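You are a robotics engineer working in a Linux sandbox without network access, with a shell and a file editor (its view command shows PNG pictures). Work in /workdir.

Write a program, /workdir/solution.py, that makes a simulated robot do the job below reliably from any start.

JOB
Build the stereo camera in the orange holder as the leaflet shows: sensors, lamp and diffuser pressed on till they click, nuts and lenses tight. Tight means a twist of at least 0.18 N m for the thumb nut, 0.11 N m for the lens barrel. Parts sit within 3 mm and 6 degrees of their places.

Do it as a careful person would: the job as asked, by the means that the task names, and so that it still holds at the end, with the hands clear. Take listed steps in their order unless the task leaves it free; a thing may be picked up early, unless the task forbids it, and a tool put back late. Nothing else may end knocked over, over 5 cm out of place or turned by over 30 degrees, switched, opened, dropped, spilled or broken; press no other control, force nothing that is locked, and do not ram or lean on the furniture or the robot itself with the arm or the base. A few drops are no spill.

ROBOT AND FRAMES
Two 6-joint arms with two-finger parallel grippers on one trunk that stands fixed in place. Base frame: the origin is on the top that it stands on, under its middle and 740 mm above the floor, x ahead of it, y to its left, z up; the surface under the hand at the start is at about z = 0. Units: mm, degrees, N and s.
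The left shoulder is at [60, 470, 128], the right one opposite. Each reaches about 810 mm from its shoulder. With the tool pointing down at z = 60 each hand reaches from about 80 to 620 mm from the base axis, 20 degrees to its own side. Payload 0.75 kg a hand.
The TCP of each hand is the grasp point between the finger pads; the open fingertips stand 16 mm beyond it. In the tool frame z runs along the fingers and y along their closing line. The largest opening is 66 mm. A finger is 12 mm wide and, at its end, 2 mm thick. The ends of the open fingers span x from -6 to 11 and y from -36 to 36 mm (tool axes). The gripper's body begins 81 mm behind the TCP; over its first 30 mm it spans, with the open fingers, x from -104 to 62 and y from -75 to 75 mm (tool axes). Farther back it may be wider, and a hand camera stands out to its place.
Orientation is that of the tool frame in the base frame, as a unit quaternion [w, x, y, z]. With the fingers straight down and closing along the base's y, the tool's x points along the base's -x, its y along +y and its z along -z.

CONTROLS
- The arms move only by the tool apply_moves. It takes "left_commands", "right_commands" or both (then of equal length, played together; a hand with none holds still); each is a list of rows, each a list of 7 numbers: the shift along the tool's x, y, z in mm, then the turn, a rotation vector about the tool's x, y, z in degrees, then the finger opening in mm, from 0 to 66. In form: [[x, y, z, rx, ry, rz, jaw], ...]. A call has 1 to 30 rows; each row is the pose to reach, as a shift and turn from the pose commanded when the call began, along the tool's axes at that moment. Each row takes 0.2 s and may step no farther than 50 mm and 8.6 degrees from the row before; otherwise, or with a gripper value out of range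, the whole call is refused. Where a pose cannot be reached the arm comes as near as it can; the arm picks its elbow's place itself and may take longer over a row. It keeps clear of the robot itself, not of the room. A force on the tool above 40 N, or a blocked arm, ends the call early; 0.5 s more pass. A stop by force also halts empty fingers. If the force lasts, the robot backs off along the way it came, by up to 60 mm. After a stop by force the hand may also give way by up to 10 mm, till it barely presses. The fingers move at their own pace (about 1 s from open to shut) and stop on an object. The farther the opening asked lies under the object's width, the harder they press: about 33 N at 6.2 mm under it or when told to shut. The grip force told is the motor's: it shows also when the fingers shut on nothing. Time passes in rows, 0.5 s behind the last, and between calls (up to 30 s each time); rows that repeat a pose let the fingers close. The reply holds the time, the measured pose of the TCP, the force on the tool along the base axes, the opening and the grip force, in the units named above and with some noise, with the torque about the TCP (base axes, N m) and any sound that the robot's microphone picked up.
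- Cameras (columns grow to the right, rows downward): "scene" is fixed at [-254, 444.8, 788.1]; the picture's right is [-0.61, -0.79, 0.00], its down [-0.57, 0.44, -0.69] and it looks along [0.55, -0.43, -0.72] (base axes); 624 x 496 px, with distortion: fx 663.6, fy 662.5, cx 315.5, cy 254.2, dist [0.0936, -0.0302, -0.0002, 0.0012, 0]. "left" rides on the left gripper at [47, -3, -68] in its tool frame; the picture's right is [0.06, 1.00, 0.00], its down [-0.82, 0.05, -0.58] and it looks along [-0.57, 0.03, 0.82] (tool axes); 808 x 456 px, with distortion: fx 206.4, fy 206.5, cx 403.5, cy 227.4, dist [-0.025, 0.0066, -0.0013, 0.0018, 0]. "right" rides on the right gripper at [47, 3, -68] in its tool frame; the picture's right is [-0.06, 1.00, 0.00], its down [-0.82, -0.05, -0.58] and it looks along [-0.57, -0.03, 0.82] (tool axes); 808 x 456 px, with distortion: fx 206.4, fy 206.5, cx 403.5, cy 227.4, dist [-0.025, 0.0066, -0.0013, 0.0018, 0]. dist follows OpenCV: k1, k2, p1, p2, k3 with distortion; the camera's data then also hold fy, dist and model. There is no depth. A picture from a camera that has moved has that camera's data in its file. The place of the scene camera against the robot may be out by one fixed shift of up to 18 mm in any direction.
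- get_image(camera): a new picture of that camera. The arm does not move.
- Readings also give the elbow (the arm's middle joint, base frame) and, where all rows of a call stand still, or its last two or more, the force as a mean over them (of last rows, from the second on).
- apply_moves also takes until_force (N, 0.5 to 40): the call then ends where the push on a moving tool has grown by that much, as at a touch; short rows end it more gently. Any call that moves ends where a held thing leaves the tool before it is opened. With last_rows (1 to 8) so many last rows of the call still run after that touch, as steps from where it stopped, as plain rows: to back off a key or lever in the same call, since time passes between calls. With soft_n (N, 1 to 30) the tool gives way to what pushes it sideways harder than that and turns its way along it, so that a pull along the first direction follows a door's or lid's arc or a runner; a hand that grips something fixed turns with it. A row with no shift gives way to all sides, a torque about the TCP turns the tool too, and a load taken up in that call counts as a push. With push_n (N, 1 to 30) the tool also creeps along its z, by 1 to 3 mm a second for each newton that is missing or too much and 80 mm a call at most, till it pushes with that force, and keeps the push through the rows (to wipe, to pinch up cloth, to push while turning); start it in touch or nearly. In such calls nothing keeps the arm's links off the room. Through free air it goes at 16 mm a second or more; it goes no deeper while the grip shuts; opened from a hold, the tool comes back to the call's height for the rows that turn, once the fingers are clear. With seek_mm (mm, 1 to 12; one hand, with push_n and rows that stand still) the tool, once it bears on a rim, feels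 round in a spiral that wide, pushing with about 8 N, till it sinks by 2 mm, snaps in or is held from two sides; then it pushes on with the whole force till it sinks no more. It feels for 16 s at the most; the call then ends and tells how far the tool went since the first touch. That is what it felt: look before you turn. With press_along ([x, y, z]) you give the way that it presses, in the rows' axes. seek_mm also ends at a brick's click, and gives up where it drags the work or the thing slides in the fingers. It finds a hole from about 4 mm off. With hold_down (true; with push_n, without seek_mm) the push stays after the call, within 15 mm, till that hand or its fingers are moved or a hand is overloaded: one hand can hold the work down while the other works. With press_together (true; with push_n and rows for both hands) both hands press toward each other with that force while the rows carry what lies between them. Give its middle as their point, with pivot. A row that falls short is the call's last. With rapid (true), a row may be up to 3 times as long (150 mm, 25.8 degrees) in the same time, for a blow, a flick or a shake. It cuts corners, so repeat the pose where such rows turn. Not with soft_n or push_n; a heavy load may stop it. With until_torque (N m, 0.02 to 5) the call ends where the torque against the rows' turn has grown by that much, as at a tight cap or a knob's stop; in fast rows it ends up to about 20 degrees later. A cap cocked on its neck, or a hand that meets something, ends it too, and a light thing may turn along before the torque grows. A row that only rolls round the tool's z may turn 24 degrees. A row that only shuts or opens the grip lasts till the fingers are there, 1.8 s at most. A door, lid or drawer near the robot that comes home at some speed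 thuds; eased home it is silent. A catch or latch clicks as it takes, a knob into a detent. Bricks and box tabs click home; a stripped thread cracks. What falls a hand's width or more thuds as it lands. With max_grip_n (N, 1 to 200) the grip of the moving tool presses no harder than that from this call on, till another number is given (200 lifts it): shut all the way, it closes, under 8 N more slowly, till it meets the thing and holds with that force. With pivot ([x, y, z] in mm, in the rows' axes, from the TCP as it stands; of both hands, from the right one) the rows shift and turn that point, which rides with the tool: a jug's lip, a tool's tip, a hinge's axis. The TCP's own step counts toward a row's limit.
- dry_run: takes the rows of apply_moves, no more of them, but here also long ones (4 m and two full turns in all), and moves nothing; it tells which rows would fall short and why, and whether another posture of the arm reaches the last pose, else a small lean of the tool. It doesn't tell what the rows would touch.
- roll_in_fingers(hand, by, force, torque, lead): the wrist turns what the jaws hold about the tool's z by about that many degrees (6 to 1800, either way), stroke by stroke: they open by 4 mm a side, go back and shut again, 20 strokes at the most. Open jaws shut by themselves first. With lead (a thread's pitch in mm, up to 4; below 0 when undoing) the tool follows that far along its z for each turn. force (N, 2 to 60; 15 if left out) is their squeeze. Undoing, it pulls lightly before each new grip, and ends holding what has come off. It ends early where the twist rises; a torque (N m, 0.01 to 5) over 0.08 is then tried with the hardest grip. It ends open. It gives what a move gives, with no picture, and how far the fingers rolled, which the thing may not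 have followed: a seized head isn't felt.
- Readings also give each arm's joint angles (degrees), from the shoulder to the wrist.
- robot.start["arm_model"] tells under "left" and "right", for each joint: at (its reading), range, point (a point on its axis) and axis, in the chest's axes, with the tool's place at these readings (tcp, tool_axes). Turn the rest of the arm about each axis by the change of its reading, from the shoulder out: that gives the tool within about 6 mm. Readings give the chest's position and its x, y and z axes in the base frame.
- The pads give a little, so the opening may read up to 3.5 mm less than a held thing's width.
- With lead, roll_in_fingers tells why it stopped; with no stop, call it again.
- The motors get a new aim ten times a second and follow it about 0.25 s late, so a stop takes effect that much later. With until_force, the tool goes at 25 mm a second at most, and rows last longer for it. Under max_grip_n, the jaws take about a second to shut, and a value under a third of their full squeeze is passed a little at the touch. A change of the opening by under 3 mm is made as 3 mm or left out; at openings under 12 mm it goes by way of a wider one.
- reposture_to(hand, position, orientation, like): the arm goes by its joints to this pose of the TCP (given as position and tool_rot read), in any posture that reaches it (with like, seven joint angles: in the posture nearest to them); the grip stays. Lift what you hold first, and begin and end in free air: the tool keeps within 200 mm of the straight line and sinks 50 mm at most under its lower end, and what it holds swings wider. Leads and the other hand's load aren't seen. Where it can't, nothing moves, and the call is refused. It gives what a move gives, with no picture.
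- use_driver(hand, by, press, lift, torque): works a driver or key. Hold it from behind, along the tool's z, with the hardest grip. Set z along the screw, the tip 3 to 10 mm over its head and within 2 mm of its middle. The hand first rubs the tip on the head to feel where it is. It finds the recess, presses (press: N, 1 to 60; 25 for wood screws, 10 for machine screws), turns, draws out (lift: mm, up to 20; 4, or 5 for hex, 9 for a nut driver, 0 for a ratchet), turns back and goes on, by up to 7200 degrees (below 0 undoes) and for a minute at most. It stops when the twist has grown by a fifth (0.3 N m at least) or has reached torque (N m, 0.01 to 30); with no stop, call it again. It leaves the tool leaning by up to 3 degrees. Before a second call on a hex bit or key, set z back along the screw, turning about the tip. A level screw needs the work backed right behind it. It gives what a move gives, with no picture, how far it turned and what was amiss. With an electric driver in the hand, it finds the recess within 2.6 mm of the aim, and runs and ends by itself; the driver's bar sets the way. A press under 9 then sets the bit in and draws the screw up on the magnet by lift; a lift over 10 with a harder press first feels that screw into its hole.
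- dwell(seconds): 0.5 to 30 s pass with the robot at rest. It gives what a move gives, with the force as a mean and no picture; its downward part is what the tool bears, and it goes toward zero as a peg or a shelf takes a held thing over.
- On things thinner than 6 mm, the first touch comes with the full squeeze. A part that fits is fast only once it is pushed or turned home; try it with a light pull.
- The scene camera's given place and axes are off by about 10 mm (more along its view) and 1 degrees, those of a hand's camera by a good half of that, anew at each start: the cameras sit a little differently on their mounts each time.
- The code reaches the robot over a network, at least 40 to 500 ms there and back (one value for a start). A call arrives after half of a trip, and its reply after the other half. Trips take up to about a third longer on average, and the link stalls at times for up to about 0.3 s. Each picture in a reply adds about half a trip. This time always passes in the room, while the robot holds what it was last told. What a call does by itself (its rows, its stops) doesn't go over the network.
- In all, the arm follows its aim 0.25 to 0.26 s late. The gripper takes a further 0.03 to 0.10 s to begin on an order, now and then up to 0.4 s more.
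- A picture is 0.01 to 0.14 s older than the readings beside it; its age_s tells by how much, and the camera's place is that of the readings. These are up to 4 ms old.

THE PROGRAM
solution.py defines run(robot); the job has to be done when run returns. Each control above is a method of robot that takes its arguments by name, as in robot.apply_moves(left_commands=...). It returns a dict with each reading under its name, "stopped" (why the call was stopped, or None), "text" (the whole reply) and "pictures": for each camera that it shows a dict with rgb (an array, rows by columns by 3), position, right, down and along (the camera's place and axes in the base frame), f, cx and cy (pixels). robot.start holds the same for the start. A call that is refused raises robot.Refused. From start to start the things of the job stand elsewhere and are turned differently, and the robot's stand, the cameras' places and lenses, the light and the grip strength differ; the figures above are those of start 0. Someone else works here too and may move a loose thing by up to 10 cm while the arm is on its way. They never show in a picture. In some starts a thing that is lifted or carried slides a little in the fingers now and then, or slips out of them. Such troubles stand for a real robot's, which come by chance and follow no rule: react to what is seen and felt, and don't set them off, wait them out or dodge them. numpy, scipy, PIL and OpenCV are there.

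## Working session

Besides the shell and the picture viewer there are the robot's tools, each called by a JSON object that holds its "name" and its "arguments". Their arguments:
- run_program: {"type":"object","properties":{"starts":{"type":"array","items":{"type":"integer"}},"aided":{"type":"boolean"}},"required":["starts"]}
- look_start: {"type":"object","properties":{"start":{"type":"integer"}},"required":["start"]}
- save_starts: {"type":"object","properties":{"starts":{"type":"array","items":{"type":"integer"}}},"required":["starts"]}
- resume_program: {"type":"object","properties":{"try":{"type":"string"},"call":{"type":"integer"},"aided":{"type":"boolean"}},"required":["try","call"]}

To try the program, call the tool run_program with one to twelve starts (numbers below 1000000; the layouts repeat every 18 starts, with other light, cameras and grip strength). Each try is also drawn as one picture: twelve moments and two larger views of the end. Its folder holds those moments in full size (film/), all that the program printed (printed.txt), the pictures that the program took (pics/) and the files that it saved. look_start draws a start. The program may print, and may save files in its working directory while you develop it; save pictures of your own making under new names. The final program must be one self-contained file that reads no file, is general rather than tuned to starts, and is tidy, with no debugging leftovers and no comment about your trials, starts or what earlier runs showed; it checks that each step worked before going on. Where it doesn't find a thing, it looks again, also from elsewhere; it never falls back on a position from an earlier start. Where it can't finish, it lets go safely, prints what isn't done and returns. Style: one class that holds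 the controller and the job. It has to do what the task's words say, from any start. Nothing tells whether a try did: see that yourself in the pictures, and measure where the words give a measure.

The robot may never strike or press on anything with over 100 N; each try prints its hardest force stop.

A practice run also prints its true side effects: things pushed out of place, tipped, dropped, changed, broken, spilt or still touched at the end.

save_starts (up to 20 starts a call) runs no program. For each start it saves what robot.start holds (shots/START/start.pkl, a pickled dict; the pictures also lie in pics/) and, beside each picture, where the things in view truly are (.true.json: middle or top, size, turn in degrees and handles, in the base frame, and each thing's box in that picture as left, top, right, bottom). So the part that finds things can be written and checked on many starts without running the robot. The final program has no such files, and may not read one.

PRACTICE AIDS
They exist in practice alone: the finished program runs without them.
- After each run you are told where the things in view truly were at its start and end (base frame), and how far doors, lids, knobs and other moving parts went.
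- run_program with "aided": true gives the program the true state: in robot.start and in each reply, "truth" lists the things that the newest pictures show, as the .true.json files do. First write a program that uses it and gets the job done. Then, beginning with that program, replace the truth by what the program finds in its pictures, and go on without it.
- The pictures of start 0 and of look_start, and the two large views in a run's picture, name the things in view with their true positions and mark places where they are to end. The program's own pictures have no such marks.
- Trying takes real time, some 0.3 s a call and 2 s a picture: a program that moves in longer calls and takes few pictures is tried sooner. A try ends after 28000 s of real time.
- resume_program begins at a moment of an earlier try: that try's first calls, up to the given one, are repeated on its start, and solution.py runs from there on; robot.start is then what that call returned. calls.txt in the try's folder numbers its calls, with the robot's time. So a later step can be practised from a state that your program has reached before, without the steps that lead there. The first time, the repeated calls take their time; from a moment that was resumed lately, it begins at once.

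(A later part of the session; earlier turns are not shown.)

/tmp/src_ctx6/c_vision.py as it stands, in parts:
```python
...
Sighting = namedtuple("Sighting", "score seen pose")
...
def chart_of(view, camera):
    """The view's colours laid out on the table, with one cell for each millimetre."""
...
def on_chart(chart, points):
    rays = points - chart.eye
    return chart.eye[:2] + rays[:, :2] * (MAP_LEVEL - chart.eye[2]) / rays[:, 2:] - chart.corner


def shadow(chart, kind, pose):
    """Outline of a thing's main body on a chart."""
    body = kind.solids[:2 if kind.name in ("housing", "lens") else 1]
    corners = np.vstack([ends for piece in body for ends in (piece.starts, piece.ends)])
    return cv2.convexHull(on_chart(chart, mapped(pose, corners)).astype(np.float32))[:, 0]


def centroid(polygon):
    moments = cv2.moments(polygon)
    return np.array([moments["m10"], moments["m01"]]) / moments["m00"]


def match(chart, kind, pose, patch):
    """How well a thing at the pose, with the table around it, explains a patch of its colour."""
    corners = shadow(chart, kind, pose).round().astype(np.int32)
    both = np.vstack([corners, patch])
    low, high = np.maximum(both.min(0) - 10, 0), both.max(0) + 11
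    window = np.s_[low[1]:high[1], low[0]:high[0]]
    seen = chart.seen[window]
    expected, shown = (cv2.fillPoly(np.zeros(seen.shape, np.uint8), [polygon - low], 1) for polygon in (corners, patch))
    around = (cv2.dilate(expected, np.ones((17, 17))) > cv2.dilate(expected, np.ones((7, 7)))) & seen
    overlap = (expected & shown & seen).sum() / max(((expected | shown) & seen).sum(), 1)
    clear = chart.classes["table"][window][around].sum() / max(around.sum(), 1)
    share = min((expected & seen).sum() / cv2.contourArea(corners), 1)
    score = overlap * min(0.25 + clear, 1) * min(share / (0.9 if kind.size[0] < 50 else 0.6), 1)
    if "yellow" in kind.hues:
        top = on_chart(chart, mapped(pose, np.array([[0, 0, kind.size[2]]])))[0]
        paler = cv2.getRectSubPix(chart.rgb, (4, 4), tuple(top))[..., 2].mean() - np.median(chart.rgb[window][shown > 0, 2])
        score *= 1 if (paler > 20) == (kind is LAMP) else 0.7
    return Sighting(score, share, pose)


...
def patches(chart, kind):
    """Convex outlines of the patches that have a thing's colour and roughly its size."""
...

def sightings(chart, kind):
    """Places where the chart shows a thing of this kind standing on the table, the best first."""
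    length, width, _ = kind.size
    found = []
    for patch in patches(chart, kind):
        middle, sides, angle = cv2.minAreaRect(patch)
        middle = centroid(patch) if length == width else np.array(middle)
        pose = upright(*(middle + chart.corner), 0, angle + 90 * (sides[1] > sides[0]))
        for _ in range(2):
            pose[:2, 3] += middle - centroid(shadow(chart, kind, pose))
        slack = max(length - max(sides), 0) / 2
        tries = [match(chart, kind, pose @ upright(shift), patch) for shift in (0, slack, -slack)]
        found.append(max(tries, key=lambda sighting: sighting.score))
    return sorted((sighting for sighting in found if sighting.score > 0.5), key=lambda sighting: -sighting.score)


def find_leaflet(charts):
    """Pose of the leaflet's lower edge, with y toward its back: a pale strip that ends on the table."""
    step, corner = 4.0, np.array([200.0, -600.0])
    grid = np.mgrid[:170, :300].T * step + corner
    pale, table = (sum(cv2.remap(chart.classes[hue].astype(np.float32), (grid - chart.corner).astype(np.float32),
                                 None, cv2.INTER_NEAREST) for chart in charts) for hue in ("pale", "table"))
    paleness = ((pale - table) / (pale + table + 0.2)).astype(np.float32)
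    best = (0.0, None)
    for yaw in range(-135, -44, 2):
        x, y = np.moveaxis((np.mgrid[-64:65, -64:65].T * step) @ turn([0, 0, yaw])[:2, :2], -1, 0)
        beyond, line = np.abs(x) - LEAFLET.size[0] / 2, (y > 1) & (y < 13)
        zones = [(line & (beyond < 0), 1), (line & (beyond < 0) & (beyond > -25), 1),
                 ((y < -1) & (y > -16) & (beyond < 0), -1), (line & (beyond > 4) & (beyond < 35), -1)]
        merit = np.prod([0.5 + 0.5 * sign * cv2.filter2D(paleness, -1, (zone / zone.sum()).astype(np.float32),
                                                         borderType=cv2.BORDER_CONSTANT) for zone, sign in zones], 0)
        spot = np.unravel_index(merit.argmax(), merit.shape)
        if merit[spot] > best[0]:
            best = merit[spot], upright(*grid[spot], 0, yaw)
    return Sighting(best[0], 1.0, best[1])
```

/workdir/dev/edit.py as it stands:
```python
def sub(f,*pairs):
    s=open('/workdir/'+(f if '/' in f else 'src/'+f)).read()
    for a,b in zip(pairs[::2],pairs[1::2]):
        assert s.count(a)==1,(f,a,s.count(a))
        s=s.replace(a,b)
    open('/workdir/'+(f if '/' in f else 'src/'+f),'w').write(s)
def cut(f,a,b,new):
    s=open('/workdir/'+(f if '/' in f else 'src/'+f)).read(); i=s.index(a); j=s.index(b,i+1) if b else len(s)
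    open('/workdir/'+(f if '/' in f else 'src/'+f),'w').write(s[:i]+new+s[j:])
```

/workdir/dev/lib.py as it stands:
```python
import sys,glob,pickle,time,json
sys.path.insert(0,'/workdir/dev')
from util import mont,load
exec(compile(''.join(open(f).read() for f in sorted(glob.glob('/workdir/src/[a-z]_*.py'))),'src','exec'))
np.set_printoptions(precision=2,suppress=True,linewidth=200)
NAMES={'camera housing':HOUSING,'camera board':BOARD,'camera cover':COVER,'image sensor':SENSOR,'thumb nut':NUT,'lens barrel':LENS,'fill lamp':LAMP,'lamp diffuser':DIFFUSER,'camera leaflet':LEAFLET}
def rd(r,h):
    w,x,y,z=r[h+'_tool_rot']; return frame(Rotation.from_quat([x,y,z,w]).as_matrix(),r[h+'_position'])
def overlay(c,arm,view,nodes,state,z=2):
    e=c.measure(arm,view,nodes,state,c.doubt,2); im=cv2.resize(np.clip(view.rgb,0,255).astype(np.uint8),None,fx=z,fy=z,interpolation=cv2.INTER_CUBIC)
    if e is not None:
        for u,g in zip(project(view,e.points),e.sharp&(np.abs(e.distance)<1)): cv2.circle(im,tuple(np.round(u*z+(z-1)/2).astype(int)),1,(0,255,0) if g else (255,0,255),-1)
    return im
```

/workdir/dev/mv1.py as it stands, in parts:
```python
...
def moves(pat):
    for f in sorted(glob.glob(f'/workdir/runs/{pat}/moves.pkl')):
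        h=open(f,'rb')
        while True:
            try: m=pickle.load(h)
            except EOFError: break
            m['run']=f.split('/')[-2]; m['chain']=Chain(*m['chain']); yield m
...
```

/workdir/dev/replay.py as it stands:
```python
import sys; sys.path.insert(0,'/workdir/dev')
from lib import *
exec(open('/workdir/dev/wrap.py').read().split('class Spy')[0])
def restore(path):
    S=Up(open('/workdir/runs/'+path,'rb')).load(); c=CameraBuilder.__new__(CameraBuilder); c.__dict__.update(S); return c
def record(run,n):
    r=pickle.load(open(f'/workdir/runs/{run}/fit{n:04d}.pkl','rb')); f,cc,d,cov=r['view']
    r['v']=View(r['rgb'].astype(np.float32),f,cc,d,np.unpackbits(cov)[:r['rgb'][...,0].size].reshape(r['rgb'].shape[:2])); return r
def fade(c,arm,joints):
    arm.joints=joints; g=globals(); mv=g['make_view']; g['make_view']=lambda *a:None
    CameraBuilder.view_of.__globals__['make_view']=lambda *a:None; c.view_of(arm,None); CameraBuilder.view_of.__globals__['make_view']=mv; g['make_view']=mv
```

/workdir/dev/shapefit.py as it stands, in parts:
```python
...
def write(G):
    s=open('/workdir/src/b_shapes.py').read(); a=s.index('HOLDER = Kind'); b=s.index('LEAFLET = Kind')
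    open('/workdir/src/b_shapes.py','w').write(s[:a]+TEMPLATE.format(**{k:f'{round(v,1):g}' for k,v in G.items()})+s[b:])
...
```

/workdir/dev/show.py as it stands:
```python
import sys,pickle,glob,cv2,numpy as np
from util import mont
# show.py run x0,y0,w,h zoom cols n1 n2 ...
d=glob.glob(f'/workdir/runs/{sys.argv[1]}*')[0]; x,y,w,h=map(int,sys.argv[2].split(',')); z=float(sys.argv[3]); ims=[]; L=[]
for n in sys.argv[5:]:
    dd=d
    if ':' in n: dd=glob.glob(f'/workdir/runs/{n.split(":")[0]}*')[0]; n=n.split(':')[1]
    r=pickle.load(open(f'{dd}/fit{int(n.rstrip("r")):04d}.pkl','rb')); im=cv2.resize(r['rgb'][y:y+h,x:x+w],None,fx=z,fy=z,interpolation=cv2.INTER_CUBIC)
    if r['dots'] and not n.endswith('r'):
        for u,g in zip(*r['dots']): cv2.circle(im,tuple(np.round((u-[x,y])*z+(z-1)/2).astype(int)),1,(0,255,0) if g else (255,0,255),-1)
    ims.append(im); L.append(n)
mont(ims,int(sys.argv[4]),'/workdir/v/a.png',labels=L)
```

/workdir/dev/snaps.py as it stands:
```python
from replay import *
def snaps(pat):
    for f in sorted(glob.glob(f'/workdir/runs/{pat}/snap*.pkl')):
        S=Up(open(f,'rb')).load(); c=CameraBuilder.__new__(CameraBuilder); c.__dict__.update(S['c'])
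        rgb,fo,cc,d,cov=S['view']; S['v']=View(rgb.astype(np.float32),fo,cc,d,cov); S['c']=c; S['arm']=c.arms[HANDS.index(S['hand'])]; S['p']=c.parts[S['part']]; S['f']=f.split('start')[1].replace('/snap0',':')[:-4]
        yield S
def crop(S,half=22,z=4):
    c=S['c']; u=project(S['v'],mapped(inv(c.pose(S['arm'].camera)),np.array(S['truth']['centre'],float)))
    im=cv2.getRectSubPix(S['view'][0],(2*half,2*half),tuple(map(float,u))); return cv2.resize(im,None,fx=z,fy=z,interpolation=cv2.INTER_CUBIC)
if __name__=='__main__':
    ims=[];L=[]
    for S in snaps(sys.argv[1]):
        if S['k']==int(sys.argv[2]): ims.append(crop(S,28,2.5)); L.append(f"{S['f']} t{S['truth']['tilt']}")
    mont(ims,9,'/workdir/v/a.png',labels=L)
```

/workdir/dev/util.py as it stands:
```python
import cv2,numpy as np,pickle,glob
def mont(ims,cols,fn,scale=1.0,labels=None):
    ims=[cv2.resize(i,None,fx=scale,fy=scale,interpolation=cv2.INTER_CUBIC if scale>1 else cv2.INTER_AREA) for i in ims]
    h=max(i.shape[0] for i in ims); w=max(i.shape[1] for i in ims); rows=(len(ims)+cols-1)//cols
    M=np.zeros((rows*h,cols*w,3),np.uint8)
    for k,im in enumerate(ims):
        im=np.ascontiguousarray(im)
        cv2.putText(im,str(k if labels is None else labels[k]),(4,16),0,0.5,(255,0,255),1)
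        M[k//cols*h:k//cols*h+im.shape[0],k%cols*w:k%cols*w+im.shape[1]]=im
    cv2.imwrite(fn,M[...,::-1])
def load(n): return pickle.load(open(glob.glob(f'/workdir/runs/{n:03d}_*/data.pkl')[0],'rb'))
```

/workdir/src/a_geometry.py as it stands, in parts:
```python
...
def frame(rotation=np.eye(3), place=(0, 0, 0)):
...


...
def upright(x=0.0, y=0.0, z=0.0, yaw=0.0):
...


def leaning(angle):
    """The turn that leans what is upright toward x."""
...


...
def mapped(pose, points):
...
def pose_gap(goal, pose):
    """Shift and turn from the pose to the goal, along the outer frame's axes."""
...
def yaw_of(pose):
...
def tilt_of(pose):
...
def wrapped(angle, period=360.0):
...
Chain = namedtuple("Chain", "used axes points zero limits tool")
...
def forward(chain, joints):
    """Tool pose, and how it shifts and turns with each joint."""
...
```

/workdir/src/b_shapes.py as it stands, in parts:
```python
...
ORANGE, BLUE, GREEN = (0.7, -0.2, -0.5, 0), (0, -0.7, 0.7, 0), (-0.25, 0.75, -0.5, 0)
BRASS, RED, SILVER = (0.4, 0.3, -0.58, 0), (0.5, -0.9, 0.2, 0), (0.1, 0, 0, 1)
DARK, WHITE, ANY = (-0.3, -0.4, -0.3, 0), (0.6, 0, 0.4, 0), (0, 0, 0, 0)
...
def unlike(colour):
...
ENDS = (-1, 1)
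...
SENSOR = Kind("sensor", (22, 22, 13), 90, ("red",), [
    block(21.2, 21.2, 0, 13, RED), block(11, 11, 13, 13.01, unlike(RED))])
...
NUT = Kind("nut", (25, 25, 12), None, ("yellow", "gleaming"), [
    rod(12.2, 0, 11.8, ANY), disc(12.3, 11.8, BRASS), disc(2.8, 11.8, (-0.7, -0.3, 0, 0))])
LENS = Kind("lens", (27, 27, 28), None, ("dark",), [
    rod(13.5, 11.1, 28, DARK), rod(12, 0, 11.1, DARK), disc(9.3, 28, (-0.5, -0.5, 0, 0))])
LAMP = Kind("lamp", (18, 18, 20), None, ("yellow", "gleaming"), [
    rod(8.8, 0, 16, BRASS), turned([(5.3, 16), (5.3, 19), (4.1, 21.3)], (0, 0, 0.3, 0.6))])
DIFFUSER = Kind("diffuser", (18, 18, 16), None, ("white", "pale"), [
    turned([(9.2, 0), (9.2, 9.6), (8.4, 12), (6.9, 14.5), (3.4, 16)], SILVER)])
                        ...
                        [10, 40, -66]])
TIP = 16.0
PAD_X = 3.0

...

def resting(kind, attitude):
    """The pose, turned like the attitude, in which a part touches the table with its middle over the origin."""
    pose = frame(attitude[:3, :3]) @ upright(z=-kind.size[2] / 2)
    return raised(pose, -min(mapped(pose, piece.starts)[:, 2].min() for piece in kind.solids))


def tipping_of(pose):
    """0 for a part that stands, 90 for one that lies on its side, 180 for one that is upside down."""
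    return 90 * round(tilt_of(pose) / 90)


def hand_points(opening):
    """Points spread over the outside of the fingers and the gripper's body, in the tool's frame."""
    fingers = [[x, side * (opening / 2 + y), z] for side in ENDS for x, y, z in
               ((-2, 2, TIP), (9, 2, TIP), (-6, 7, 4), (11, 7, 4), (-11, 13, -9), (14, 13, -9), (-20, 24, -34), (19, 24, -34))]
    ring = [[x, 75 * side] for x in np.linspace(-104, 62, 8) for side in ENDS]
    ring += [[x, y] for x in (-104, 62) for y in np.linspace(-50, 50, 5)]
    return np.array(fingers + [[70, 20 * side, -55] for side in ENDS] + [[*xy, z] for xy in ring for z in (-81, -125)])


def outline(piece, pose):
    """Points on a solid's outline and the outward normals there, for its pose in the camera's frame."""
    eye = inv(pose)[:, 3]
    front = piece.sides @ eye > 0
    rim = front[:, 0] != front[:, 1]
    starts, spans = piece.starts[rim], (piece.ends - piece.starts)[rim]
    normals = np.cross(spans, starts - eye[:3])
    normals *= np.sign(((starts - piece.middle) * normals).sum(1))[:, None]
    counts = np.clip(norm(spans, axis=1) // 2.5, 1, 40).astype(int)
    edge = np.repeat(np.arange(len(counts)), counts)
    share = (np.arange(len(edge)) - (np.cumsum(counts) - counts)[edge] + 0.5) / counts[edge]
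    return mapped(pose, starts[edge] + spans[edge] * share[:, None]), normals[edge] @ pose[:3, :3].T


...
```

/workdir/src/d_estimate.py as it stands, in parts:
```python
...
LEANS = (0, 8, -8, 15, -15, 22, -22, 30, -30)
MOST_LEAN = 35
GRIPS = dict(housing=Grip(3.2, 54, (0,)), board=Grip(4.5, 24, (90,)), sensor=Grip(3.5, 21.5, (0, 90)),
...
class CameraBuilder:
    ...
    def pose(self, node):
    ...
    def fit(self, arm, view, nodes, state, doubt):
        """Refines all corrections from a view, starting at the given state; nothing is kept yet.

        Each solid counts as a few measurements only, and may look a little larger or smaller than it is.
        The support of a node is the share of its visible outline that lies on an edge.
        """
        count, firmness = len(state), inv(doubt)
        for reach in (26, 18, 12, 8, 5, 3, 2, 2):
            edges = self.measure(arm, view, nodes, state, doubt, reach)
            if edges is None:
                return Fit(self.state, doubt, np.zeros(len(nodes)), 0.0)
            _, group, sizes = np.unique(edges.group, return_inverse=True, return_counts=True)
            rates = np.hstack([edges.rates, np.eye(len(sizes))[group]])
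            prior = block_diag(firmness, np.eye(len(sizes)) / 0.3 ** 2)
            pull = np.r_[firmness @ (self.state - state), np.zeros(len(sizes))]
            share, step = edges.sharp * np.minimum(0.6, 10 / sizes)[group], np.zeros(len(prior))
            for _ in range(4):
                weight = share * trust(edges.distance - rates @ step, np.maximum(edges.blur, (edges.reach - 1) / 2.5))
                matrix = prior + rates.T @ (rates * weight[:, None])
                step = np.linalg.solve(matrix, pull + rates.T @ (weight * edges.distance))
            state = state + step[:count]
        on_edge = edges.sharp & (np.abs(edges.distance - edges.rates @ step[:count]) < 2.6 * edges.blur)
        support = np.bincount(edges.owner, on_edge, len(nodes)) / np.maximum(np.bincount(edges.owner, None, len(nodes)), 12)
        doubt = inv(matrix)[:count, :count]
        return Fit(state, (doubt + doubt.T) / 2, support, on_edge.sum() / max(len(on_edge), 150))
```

View /workdir/v/a.png

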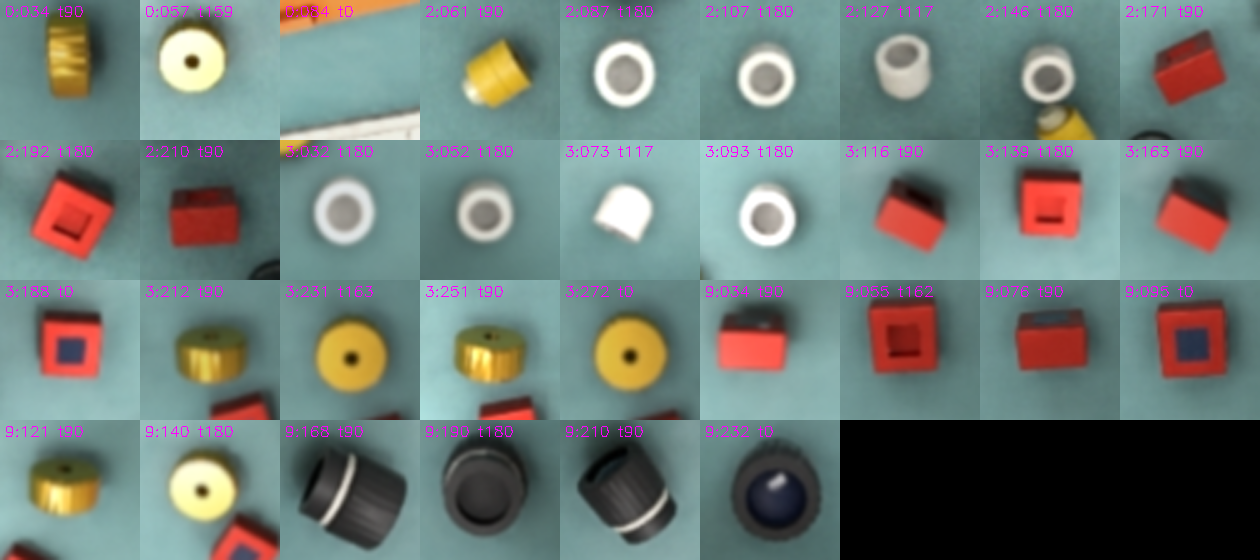

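```bash
cd /workdir; for s in 0 2 9; do grep -B7 NOPICK runs/034_start$s/log.txt | cut -c1-170; done; grep -B8 -A2 "left the tool" runs/034_start9/log.txt | cut -c1-170; cd dev; python3 show.py 034_start2 290,130,230,230 1.35 4 69 034_start0:64 034_start9:146 034_start9:127
```

```text
61 159s   LOOSEfit l 0.56 d [-0.3 -0.8 -0.4  0.  -0.2 -0.1] hold:0.98 nut:0.73
62 165s travel l [230. 400. 190.] gap [-0.3 -0.3 -0.6 -0.1  0.  -0.1] -> True 
62 165s GRIP nut 180 Grip(tips=2.8, width=24.5, yaws=range(0, 360, 15), leans=(35,), x=0)
63 171s travel r [179. -12.  45.] gap [ 0.4 -0.3 -0.1  0.   0.  -0.1] -> True 
64 171s   fit r 0.14 d [-0.1 -0.1 -0.1 -0.   0.   0. ] hold:1.00 nut:0.17
64 171s   LOOSEfit r 0.37 d [ 2.3 -0.4 -1.  -0.1  0.2  0.1] hold:1.00 nut:0.83
64 171s pick r nut [180.6  -5.1  11.8 155.4  90.8   0. ] grip24.5/1 -> False F[ 1.  0. -3.] w38.1 g0.1
64 171s NOPICK
66 160s   LOOSEfit r 0.60 d [-0.6 -0.1  0.  -0.2 -0.1  0.2] hold:1.00 lamp:0.92
67 165s travel r [ 230. -400.  190.] gap [-0.1 -0.  -0.4  0.  -0.3 -0. ] -> True 
67 165s GRIP lamp 90 Grip(tips=2.8, width=17.5, yaws=(0,), leans=(-35,), x=0)
68 170s travel l [183.  10.  53.] gap [-0.4 -1.   0.8 -0.3 -0.2  0. ] -> True 
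69 170s   fit l 0.21 d [ 6.1  6.3  5.  -1.7  1.8  3.3] hold:0.53 lamp:0.35
69 170s   LOOSEfit l 0.19 d [ 5.7  6.8  4.8 -1.8  1.7  3.3] hold:0.55 lamp:0.30
69 170s pick l lamp [181.8  13.3   8.9  58.   75.8 -58. ] grip17.5/1 -> False F[ 1. -2. -2.] w31.1 g0.1
69 170s NOPICK
--
214 468s   fit r 0.84 d [ 0.  -0.  -0.1 -0.   0.  -0. ] hold:0.82 sens:0.90
214 468s   LOOSEfit r 0.83 d [-0.  -0.3 -0.3  0.  -0.1  0. ] hold:0.81 sens:0.93
214 468s GRIP sensor 90 Grip(tips=np.float64(3.5999800570057943), width=21.5, yaws=(0,), leans=(35,), x=0)
216 477s travel r [227. -14.  47.] gap [-0.8  1.   2.   0.2  0.3  0.1] -> True 
217 477s   fit r 0.39 d [-0.1  0.2  0.1  0.   0.   0. ] sens:0.98
217 477s   LOOSEfit r 0.39 d [-0.6  0.5 -0.2 -0.2 -0.1 -0.1] sens:0.98
227 496s pick r sensor [213.6 -13.9  10.6   0.7  90.   -0.7] grip21.5/1 -> False F[-0.  1.  0.] w33.4 g0.2
227 496s NOPICK
144 318s   fit l 0.71 d [ 0.1 -0.3 -0.1 -0.  -0.  -0.1] hold:0.97 nut:0.70
144 318s   LOOSEfit l 0.71 d [ 0.1 -0.4 -2.4 -0.  -0.  -0.1] hold:0.97 nut:0.70
144 318s GRIP nut 180 Grip(tips=2.8, width=24.5, yaws=range(0, 360, 15), leans=(35,), x=0)
145 323s travel l [153.  10.  45.] gap [-1.1 -0.7  0.1 -0.2  0.3 -0.1] -> True 
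146 323s   fit l 0.07 d [ 0.1 -0.  -0.1  0.  -0.  -0. ] hold:0.42 nut:0.09
146 323s   LOOSEfit l 0.19 d [ 0.7 -3.3 -2.5 -0.1 -0.  -0. ] hold:0.42 nut:0.43
146 323s pick l nut [147.4  13.2  11.8  92.  154.7   0. ] grip24.5/1 -> False F[-4. 12. -2.] w38.1 g0.1
146 323s NOPICK
125 276s SNAP -1 nut {'centre': [173.0, 44.0, 13.0], 'tilt': 90, 'yaw': -150.0, 'foot_top_z': [-5.0, 31.0]} known yaw -60
125 276s   fit l 0.81 d [ 0.1  0.1 -0.   0.   0.   0. ] hold:0.94 nut:0.85
125 276s   LOOSEfit l 0.81 d [ 0.1  0.5  0.8  0.   0.3 -0.1] hold:0.94 nut:0.83
125 276s GRIP nut 90 Grip(tips=np.float64(5.377795541484764), width=24.5, yaws=(0,), leans=(-35,), x=0)
126 280s travel l [167.  50.  48.] gap [-0.4 -0.6 -0.3  0.1 -0.  -0.2] -> True 
127 280s   fit l 0.43 d [-0.3  0.1 -0.1  0.   0.  -0.1] hold:0.73 nut:0.92
127 280s   LOOSEfit l 0.44 d [-0.8  0.5  0.   0.1  0.  -0. ] hold:0.73 nut:0.96
130 286s pick l nut [ -12.3   -0.    -0.1   -0.  -125.2    0. ] grip24.5/1 -> True F[ 0.  1. -2.] w24.5 g28.1
131 288s    * apply_moves stopped in row 5 (left hand): the held thing left the tool; the commanded pose is now the measured one {}
131 288s travel l [170.  37.  55.] gap [ -2.2 -10.5 -63.3  56.9  34.7  -0.5] -> False 
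131 288s   SLID False [0. 0. 0. 0. 0. 0.] w 0.0
```

View /workdir/v/a.png

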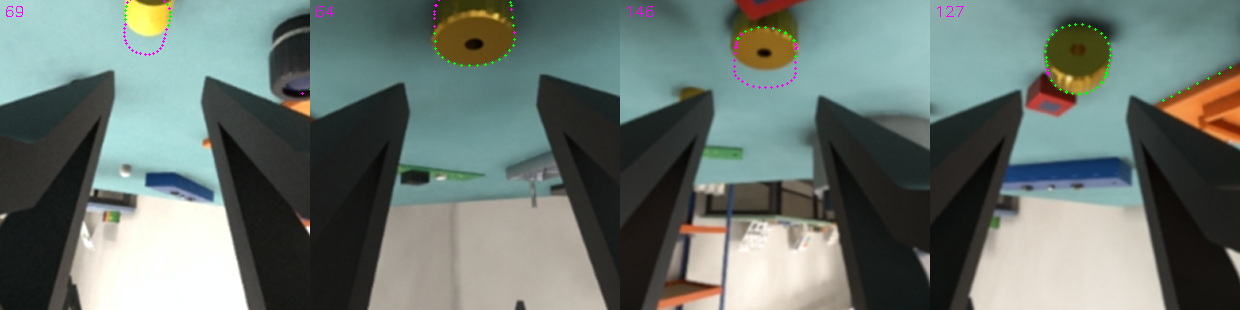

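```bash
cd /workdir; cat > /tmp/m.py <<'EOF'
import sys; sys.path.insert(0,'/workdir/dev')
from lib import *
f=open('/workdir/runs/034_start2/moves.pkl','rb')
while True:
    try: m=pickle.load(f)
    except EOFError: break
    if 215<=m['n']<=227:
        ch=Chain(*m['chain']); print(m['n'],m['by'],m['q'].round(1),(m['path'][-1]-m['q']).round(2),pose_gap(forward(ch,m['path'][-1])[0],forward(ch,m['q'])[0]).round(1),m['F'])
print(ch.limits)
EOF
python3 /tmp/m.py; cd dev; cat > t2.py <<'EOF'
from snaps import *
ims=[];L=[]
for S in snaps('034*'):
    if S['k']==2 and S['p'].kind.name in ('nut','lens','diffuser'): ims.append(crop(S,35,2.5)); L.append(f"{S['f']} t{S['truth']['tilt']}")
mont(ims,7,'/workdir/v/a.png',labels=L)
EOF
python3 t2.py
```

```text
216 travel [  58.1   43.5   64.9   29.5   91.6 -125.9] [ 0.05  0.01 -0.32  0.28  0.33  0.02] [-0.8  1.   2.   0.2  0.3  0.1] [2.6, 3.0, 0.2]
218 glide [  58.2   44.8   65.8   30.3   89.3 -128.2] [-0.06  0.72  0.01 -0.59 -0.13  0.54] [ 1.3 -2.2 -7.1 -1.1 -0.2 -0.3] [0.1, -0.7, 5.9]
219 nudge [  58.2   44.9   65.8   30.1   89.2 -127.9] [-0.08  0.66  0.06 -0.4  -0.06  0.24] [ 0.9 -2.1 -6.4 -0.9  0.  -0.2] [1.4, 1.7, 7.0]
220 nudge [  58.3   44.9   65.8   30.    89.2 -127.9] [-0.19  0.98  0.07 -0.58 -0.07  0.42] [ 1.8 -3.4 -9.4 -1.4  0.1 -0.4] [-2.7, -1.2, 6.0]
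221 nudge [  58.3   44.9   65.7   29.9   89.3 -127.8] [-0.29  1.22  0.2  -0.71 -0.25  0.47] [  2.6  -4.3 -12.3  -1.7   0.   -0.5] [-7.2, -7.7, 5.7]
222 nudge [  58.3   44.9   65.8   30.    89.1 -127.8] [-0.2   0.6   0.06 -0.29  0.03  0.12] [ 1.5 -2.4 -5.6 -0.8  0.1 -0.2] [0.8, 3.9, 6.0]
223 nudge [  58.3   45.    65.8   30.    89.2 -127.9] [-0.32  0.85  0.1  -0.53 -0.09  0.33] [ 2.8 -3.5 -8.4 -1.2  0.  -0.4] [-6.3, -6.6, 4.8]
224 nudge [  58.3   45.    65.9   30.    89.1 -127.9] [-0.42  1.17  0.09 -0.81 -0.01  0.48] [  3.8  -5.1 -11.3  -1.7   0.   -0.5] [-7.6, -6.1, 6.9]
225 nudge [  58.3   45.    65.8   30.    89.3 -127.9] [-0.51  1.41  0.15 -1.03 -0.19  0.66] [  4.9  -6.  -14.1  -2.1  -0.1  -0.8] [-5.7, -3.4, 9.8]
227 glide [  58.1   40.9   60.9   29.7   97.2 -122.6] [ 0.09  0.07 -0.19  0.09  0.15 -0.44] [-0.8  0.6  0.5  0.3  0.1  0.5] [-0.3, 1.3, 0.3]
[[-175.  175.]
 [-104.   70.]
 [   2.  178.]
 [-175.  175.]
 [-105.  126.]
 [-175.  175.]]
```

View /workdir/v/a.png

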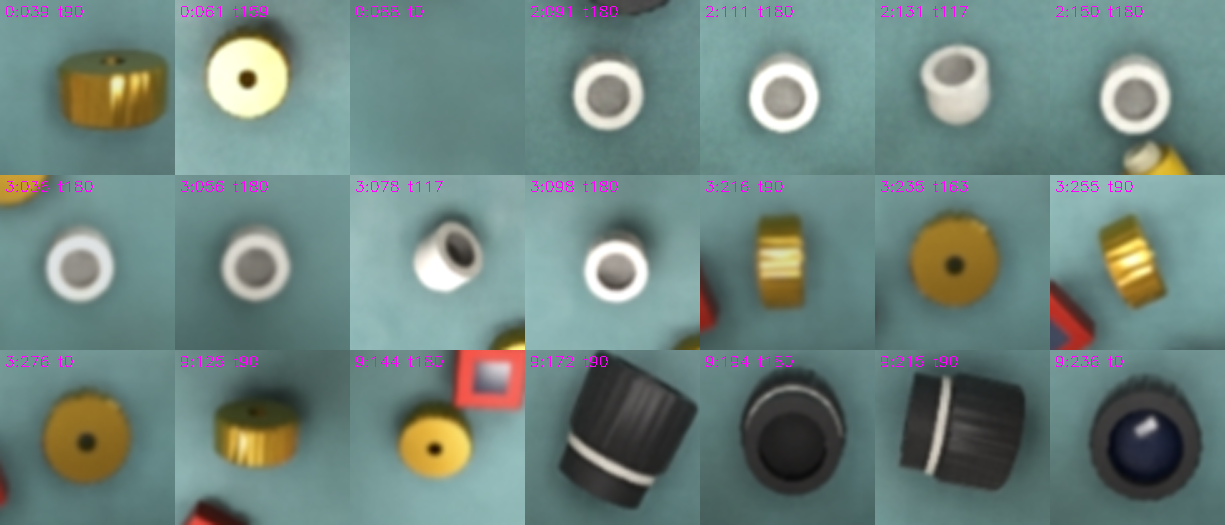

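```bash
cd /workdir; cat > /tmp/e4.py <<'EOF'
import sys; sys.path.insert(0,'/workdir/dev')
from edit import *
cut('b_shapes.py','def hand_points','def outline','''def hand_points(opening):
    """Points spread over the outside of the fingers and the gripper's body, in the tool's frame."""
    fingers = [[x, side * (opening / 2 + y), z] for z, back, front, thickness in FINGER_SECTIONS
               for x in (back, front) for y in (1, thickness) for side in ENDS]
    face = [[x, y, -81] for x in np.linspace(-104, 62, 9) for y in np.linspace(-75, 75, 8)]
    camera = [[x, y, -55] for x in (50, 70) for y in (-20, 0, 20)]
    return np.array(fingers + face + camera + [[x, y, -125] for x, y, _ in face if x in (-104, 62) or abs(y) == 75])


''')
sub('b_shapes.py','TIP = 16.0\n','''# A finger's cross-sections: z, least and greatest x, thickness.
FINGER_SECTIONS = [(16, -2, 9, 2), (4, -6, 11, 7), (-9, -11, 14, 13), (-22, -16, 17, 19), (-34, -20, 20, 26), (-50, -26, 22, 33),
                   (-66, -30, 22, 40)]
TIP = 16.0
''')
sub('d_estimate.py','MOST_LEAN = 35','MOST_LEAN = 40','on_edge.sum() / max(len(on_edge), 150)','on_edge.sum() / max(len(on_edge), 12)')
EOF
python3 /tmp/e4.py; cd dev; cat > t3.py <<'EOF'
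from snaps import *
for S in snaps('034*'):
    if S['k']>1 or S['f'] in('0:084','0:086'): continue
    c,arm,p,v=S['c'],S['arm'],S['p'],S['v']
    ch=chart_of(v,c.pose(arm.camera)); t=np.array(S['truth']['centre'][:2])
    out=[]
    for kind in (NUT,LENS,LAMP,DIFFUSER,SENSOR):
        for s in sightings(ch,kind):
            if norm(s.pose[:2,3]-t)<15: out.append(f"{kind.name}:{s.score:.2f}{(s.pose[:2,3]-t).round()}")
    print(S['f'],p.kind.name,S['truth']['tilt'],S['k'],*out[:4])
EOF
python3 t3.py
```

```text
0:034 nut 90 0 nut:0.64[-2. -0.] nut:0.64[-2. -0.] lamp:0.52[-3. -0.] lamp:0.52[-3. -0.]
0:037 nut 90 1 nut:0.82[-5.  7.] nut:0.82[-5.  7.] lens:0.65[-5. -1.]
0:057 nut 159 0 nut:0.93[-6.  3.] nut:0.63[-3.  5.] lamp:0.58[-3.  6.] diffuser:0.64[-12.   3.]
0:059 nut 159 1 nut:0.95[-5.  1.] diffuser:0.67[-5. -3.] diffuser:0.67[-5. -3.]
2:061 lamp 90 0 nut:0.69[3. 2.] nut:0.67[3. 3.] lamp:0.60[2. 2.] lamp:0.59[3. 2.]
2:064 lamp 90 1 nut:0.73[3. 5.] nut:0.72[3. 5.] lamp:0.59[2. 4.] lamp:0.59[2. 4.]
2:087 diffuser 180 0 nut:0.53[ 2. -2.] lamp:0.62[2. 1.] diffuser:0.95[2. 1.] diffuser:0.94[2. 2.]
2:089 diffuser 180 1 diffuser:0.83[2. 5.] diffuser:0.75[2. 6.]
2:107 diffuser 180 0 lamp:0.53[2. 2.] diffuser:0.94[2. 3.] diffuser:0.94[2. 2.]
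2:109 diffuser 180 1 diffuser:0.91[3. 4.] diffuser:0.77[3. 6.]
2:127 diffuser 117 0 diffuser:0.87[ 2. -0.] diffuser:0.78[2. 1.]
2:129 diffuser 117 1 diffuser:0.91[2. 1.]
2:146 diffuser 180 0 diffuser:0.95[2. 3.] diffuser:0.83[2. 4.]
2:148 diffuser 180 1 diffuser:0.93[2. 5.]
2:171 sensor 90 0 sensor:0.73[1. 1.]
2:173 sensor 90 1 sensor:0.75[4. 1.]
2:192 sensor 180 0 sensor:0.92[ 2. -2.]
2:194 sensor 180 1 sensor:0.92[ 2. -3.]
2:210 sensor 90 0 sensor:0.72[ 4. -2.]
2:212 sensor 90 1 sensor:0.65[4. 1.]
3:032 diffuser 180 0 diffuser:0.95[2. 1.] diffuser:0.92[2. 1.]
3:034 diffuser 180 1 diffuser:0.91[3. 3.] diffuser:0.79[2. 5.]
3:052 diffuser 180 0 diffuser:0.92[1. 2.] diffuser:0.87[1. 3.]
3:054 diffuser 180 1 diffuser:0.89[1. 3.] diffuser:0.79[0. 5.]
3:073 diffuser 117 0 lamp:0.50[2. 0.] diffuser:0.89[2. 1.] diffuser:0.88[2. 1.]
3:076 diffuser 117 1 diffuser:0.90[1. 0.] diffuser:0.82[2. 1.]
3:093 diffuser 180 0 nut:0.56[ 1. -1.] lamp:0.62[ 2. -1.] diffuser:0.94[ 3. -1.] diffuser:0.90[ 3. -1.]
3:096 diffuser 180 1 diffuser:0.85[ 1. -6.] diffuser:0.79[ 1. -7.]
3:116 sensor 90 0 sensor:0.63[ 3. -5.]
3:118 sensor 90 1 sensor:0.66[ 3. -4.]
3:139 sensor 180 0 sensor:0.88[2. 0.]
3:141 sensor 180 1 sensor:0.91[3. 1.]
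3:163 sensor 90 0 sensor:0.61[ 3. -4.]
3:165 sensor 90 1 sensor:0.63[ 4. -4.]
3:188 sensor 0 0 sensor:0.88[ 1. -0.]
3:190 sensor 0 1 sensor:0.87[2. 0.]
3:212 nut 90 0
3:214 nut 90 1 nut:0.63[4. 4.] nut:0.63[4. 4.] lamp:0.58[3. 2.] lamp:0.58[3. 2.]
3:231 nut 163 0 nut:0.95[ 3. -0.] nut:0.95[ 3. -0.]
3:233 nut 163 1 nut:0.92[ 3. -0.] nut:0.92[ 3. -0.] lens:0.74[ 1. -7.]
3:251 nut 90 0 nut:0.53[ 5. -1.] nut:0.53[ 5. -1.] lamp:0.50[ 4. -1.] lamp:0.50[ 4. -1.]
3:253 nut 90 1 lamp:0.57[4. 2.] lamp:0.57[4. 2.]
3:272 nut 0 0 nut:0.94[ 1. -0.] nut:0.94[ 1. -0.]
3:274 nut 0 1 nut:0.92[1. 0.] nut:0.92[1. 0.] lens:0.75[-1. -6.]
9:034 sensor 90 0 sensor:0.60[-6. -0.]
9:036 sensor 90 1 sensor:0.73[-5. -2.]
9:055 sensor 162 0 sensor:0.91[-4. -2.]
9:058 sensor 162 1 sensor:0.90[-3. -2.]
9:076 sensor 90 0 sensor:0.65[-1.  1.]
9:079 sensor 90 1 lens:0.63[-4. -2.] sensor:0.61[-1.  4.]
9:095 sensor 0 0 sensor:0.92[-3.  1.]
9:098 sensor 0 1 sensor:0.90[-3.  1.]
9:121 nut 90 0 nut:0.51[-0. -3.] nut:0.51[-0. -3.] lamp:0.72[-1. -2.] lamp:0.72[-1. -2.]
9:123 nut 90 1 nut:0.58[ 1. -4.] nut:0.58[ 1. -4.] lamp:0.79[-0. -3.] lamp:0.79[-0. -3.]
9:140 nut 180 0 nut:0.94[-2.  0.] nut:0.91[-2.  1.] lamp:0.50[-2.  2.]
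9:142 nut 180 1 nut:0.93[-3.  0.] diffuser:0.55[-5. -2.] diffuser:0.55[-5. -2.]
9:168 lens 90 0 lens:0.79[ 0. -0.]
9:170 lens 90 1 lens:0.79[ 0. -1.]
9:190 lens 180 0 lens:0.89[-3.  1.]
9:192 lens 180 1 lens:0.84[-4. -3.]
9:210 lens 90 0 lens:0.78[2. 1.]
9:212 lens 90 1 lens:0.80[2. 1.]
9:232 lens 0 0 lens:0.85[-2.  1.]
9:234 lens 0 1 lens:0.85[-3. -1.]
```

```bash
cd /workdir; cat > /tmp/e5.py <<'EOF'
import sys; sys.path.insert(0,'/workdir/dev')
from edit import *
sub('b_shapes.py','''def resting(kind, attitude):''','''# The tilts at which a small part comes to lie when it falls over.
TIPPINGS = dict(sensor=(90, 180), nut=(90,), lens=(90, 180), lamp=(90,), diffuser=(117, 180))

# The end of a part (1 the top, -1 the underside, 0 neither) whose middle stands out from the rest, in
# what colour, and by how much at least.
MARKS = dict(sensor=(1, unlike(RED), 35), lens=(1, BLUE, 7), lamp=(1, (0, 0, 1, 0), 20), nut=(0, (0, 0, 1, 0), 20),
             diffuser=(-1, DARK, 15))


def resting(kind, attitude):''')
cut('b_shapes.py','def tipping_of','def hand_points','''def tipping_of(pose):
    """The tilt of a part that has fallen over, and 0 for one that stands."""
    return tilt_of(pose) if tilt_of(pose) > 45 else 0.0


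''')
sub('c_vision.py','''    if "yellow" in kind.hues:
        top = on_chart(chart, mapped(pose, np.array([[0, 0, kind.size[2]]])))[0]
        paler = cv2.getRectSubPix(chart.rgb, (4, 4), tuple(top))[..., 2].mean() - np.median(chart.rgb[window][shown > 0, 2])
        score *= 1 if (paler > 20) == (kind is LAMP) else 0.7
    return Sighting(score, share, pose)
''','''    if marked and not mark_agrees(chart, kind, pose, np.median(chart.rgb[window][shown > 0], axis=0)):
        score *= 0.7
    return Sighting(score * (0.93 if tipping_of(pose) else 1), share, pose)
''','def match(chart, kind, pose, patch):','''def mark_agrees(chart, kind, pose, body):
    """Whether the end that a part turns to the camera looks as it should beside the colour of its body."""
    marked, colour, least = MARKS[kind.name]
    eye = mapped(inv(pose), chart.eye)
    end = np.sign(eye[2])
    middle = on_chart(chart, mapped(pose, np.array([[0, 0, kind.size[2] * (end > 0)]])))[0]
    contrast = np.median((cv2.getRectSubPix(chart.rgb, (4, 4), tuple(middle)) - body) @ colour[:3])
    return abs(eye[2]) < 0.4 * norm(eye) or (contrast > least) == (end == marked)


def match(chart, kind, pose, patch, marked):''')
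cut('c_vision.py','def sightings','def find_leaflet','''def sightings(chart, kind, upset=False):
    """Poses in which the chart shows a thing of this kind on the table, the best first.

    The thing is taken to stand, unless it may have been upset.
    """
    length, width, _ = kind.size
    tilts, found = TIPPINGS.get(kind.name, ()) if upset else (), []
    for patch in patches(chart, kind):
        middle, sides, angle = cv2.minAreaRect(patch)
        middle = centroid(patch) if length == width else np.array(middle)
        start = upright(*(middle + chart.corner), 0, angle + 90 * (sides[1] > sides[0]))
        poses = [start, *(start @ upright(yaw=yaw) @ resting(kind, leaning(tilt))
                          for tilt in tilts for yaw in range(0, 360 if tilt < 180 else 1, 15))]
        for pose in poses * 2:
            pose[:2, 3] += middle - centroid(shadow(chart, kind, pose))
        slack = max(length - max(sides), 0) / 2
        tries = [match(chart, kind, pose, patch, bool(tilts) or "yellow" in kind.hues)
                 for pose in [*poses, start @ upright(slack), start @ upright(-slack)]]
        found.append(max(tries, key=lambda sighting: sighting.score))
    return sorted((sighting for sighting in found if sighting.score > 0.5), key=lambda sighting: -sighting.score)


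''')
EOF
python3 /tmp/e5.py; cd dev; cat > t3.py <<'EOF'
from snaps import *
for S in snaps('034*'):
    if S['k']>1 or S['f'] in('0:084','0:086'): continue
    c,arm,p,v=S['c'],S['arm'],S['p'],S['v']
    ch=chart_of(v,c.pose(arm.camera)); t=np.array(S['truth']['centre'][:2])
    out=[];t0=time.time()
    for kind in (NUT,LENS,LAMP,DIFFUSER,SENSOR):
        for s in sightings(ch,kind,kind is p.kind)[:9]:
            if norm(s.pose[:2,3]-t)<25: out.append((s.score,f"{kind.name}:{s.score:.2f} t{tilt_of(s.pose):.0f}"+(f" y{wrapped(yaw_of(s.pose)-S['yaw']):.0f}" if 45<tilt_of(s.pose)<150 else ''))); break
    out=[o[1] for o in sorted(out,reverse=True)]
    ok=bool(out) and out[0].startswith(p.kind.name) and (abs(int(out[0].split(' t')[1].split()[0])-S['truth']['tilt'])<25 or p.kind is NUT and S['truth']['tilt']>150 and ' t0' in out[0])
    print('  ' if ok else '!!',S['f'],p.kind.name,S['truth']['tilt'],S['k'],*out[:2],f'{time.time()-t0:.2f}')
EOF
python3 t3.py
```

```text
   0:034 nut 90 0 nut:0.86 t90 y0 lamp:0.74 t0 0.03
!! 0:037 nut 90 1 nut:0.82 t0 lens:0.65 t0 0.11
   0:057 nut 159 0 nut:0.93 t0 diffuser:0.64 t0 0.10
   0:059 nut 159 1 nut:0.95 t0 diffuser:0.67 t0 0.13
   2:061 lamp 90 0 lamp:0.84 t90 y-179 nut:0.69 t0 0.07
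   2:064 lamp 90 1 lamp:0.84 t90 y179 nut:0.73 t0 0.09
   2:087 diffuser 180 0 diffuser:0.89 t180 lamp:0.62 t0 0.05
!! 2:089 diffuser 180 1 diffuser:0.83 t0 0.08
   2:107 diffuser 180 0 diffuser:0.91 t180 lamp:0.53 t0 0.05
   2:109 diffuser 180 1 diffuser:0.87 t180 0.10
   2:127 diffuser 117 0 diffuser:0.91 t117 y0 0.07
!! 2:129 diffuser 117 1 diffuser:0.91 t0 0.09
   2:146 diffuser 180 0 diffuser:0.87 t180 0.05
   2:148 diffuser 180 1 diffuser:0.85 t180 0.08
   2:171 sensor 90 0 sensor:0.79 t90 y-179 0.03
   2:173 sensor 90 1 sensor:0.81 t90 y-5 0.03
   2:192 sensor 180 0 sensor:0.85 t180 0.04
   2:194 sensor 180 1 sensor:0.85 t180 0.05
   2:210 sensor 90 0 sensor:0.83 t90 y180 0.03
   2:212 sensor 90 1 sensor:0.77 t90 y165 0.04
   3:032 diffuser 180 0 diffuser:0.90 t180 0.10
   3:034 diffuser 180 1 diffuser:0.87 t180 0.15
   3:052 diffuser 180 0 diffuser:0.89 t180 0.08
   3:054 diffuser 180 1 diffuser:0.85 t180 0.12
!! 3:073 diffuser 117 0 diffuser:0.89 t0 lamp:0.50 t0 0.10
!! 3:076 diffuser 117 1 diffuser:0.90 t0 0.19
   3:093 diffuser 180 0 diffuser:0.91 t180 lamp:0.62 t0 0.12
!! 3:096 diffuser 180 1 diffuser:0.84 t117 y-30 0.14
   3:116 sensor 90 0 sensor:0.72 t90 y-3 0.03
   3:118 sensor 90 1 sensor:0.69 t90 y16 0.04
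!! 3:139 sensor 180 0 sensor:0.85 t90 y-0 0.02
!! 3:141 sensor 180 1 sensor:0.91 t90 y-0 0.03
   3:163 sensor 90 0 sensor:0.68 t90 y-165 0.04
   3:165 sensor 90 1 sensor:0.66 t90 y-150 0.04
   3:188 sensor 0 0 sensor:0.88 t0 0.02
!! 3:190 sensor 0 1 sensor:0.87 t90 y-0 0.03
   3:212 nut 90 0 nut:0.77 t90 y-165 0.07
   3:214 nut 90 1 nut:0.80 t90 y-168 lamp:0.58 t0 0.09
   3:231 nut 163 0 nut:0.95 t0 0.06
   3:233 nut 163 1 nut:0.92 t0 lens:0.74 t0 0.10
   3:251 nut 90 0 nut:0.82 t90 y1 lamp:0.50 t0 0.08
   3:253 nut 90 1 nut:0.81 t90 y3 lamp:0.57 t0 0.13
   3:272 nut 0 0 nut:0.94 t0 0.07
   3:274 nut 0 1 nut:0.92 t0 lens:0.75 t0 0.09
   9:034 sensor 90 0 sensor:0.73 t90 y-180 0.03
   9:036 sensor 90 1 sensor:0.77 t90 y0 0.05
   9:055 sensor 162 0 sensor:0.84 t180 0.02
!! 9:058 sensor 162 1 sensor:0.91 t90 y-179 0.05
   9:076 sensor 90 0 sensor:0.77 t90 y-0 0.03
   9:079 sensor 90 1 sensor:0.72 t90 y-15 lens:0.63 t0 0.04
   9:095 sensor 0 0 sensor:0.92 t0 0.02
!! 9:098 sensor 0 1 sensor:0.91 t90 y0 0.04
   9:121 nut 90 0 nut:0.79 t90 y176 lamp:0.72 t0 0.10
   9:123 nut 90 1 nut:0.81 t90 y-150 lamp:0.79 t0 0.08
   9:140 nut 180 0 nut:0.94 t0 lamp:0.50 t0 0.08
   9:142 nut 180 1 nut:0.93 t0 diffuser:0.55 t0 0.08
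   9:168 lens 90 0 lens:0.84 t90 y-0 0.08
   9:170 lens 90 1 lens:0.83 t90 y180 0.06
   9:190 lens 180 0 lens:0.86 t180 0.06
   9:192 lens 180 1 lens:0.80 t180 0.10
   9:210 lens 90 0 lens:0.83 t90 y180 0.10
   9:212 lens 90 1 lens:0.83 t90 y180 0.08
   9:232 lens 0 0 lens:0.85 t0 0.04
   9:234 lens 0 1 lens:0.85 t0 0.10
```

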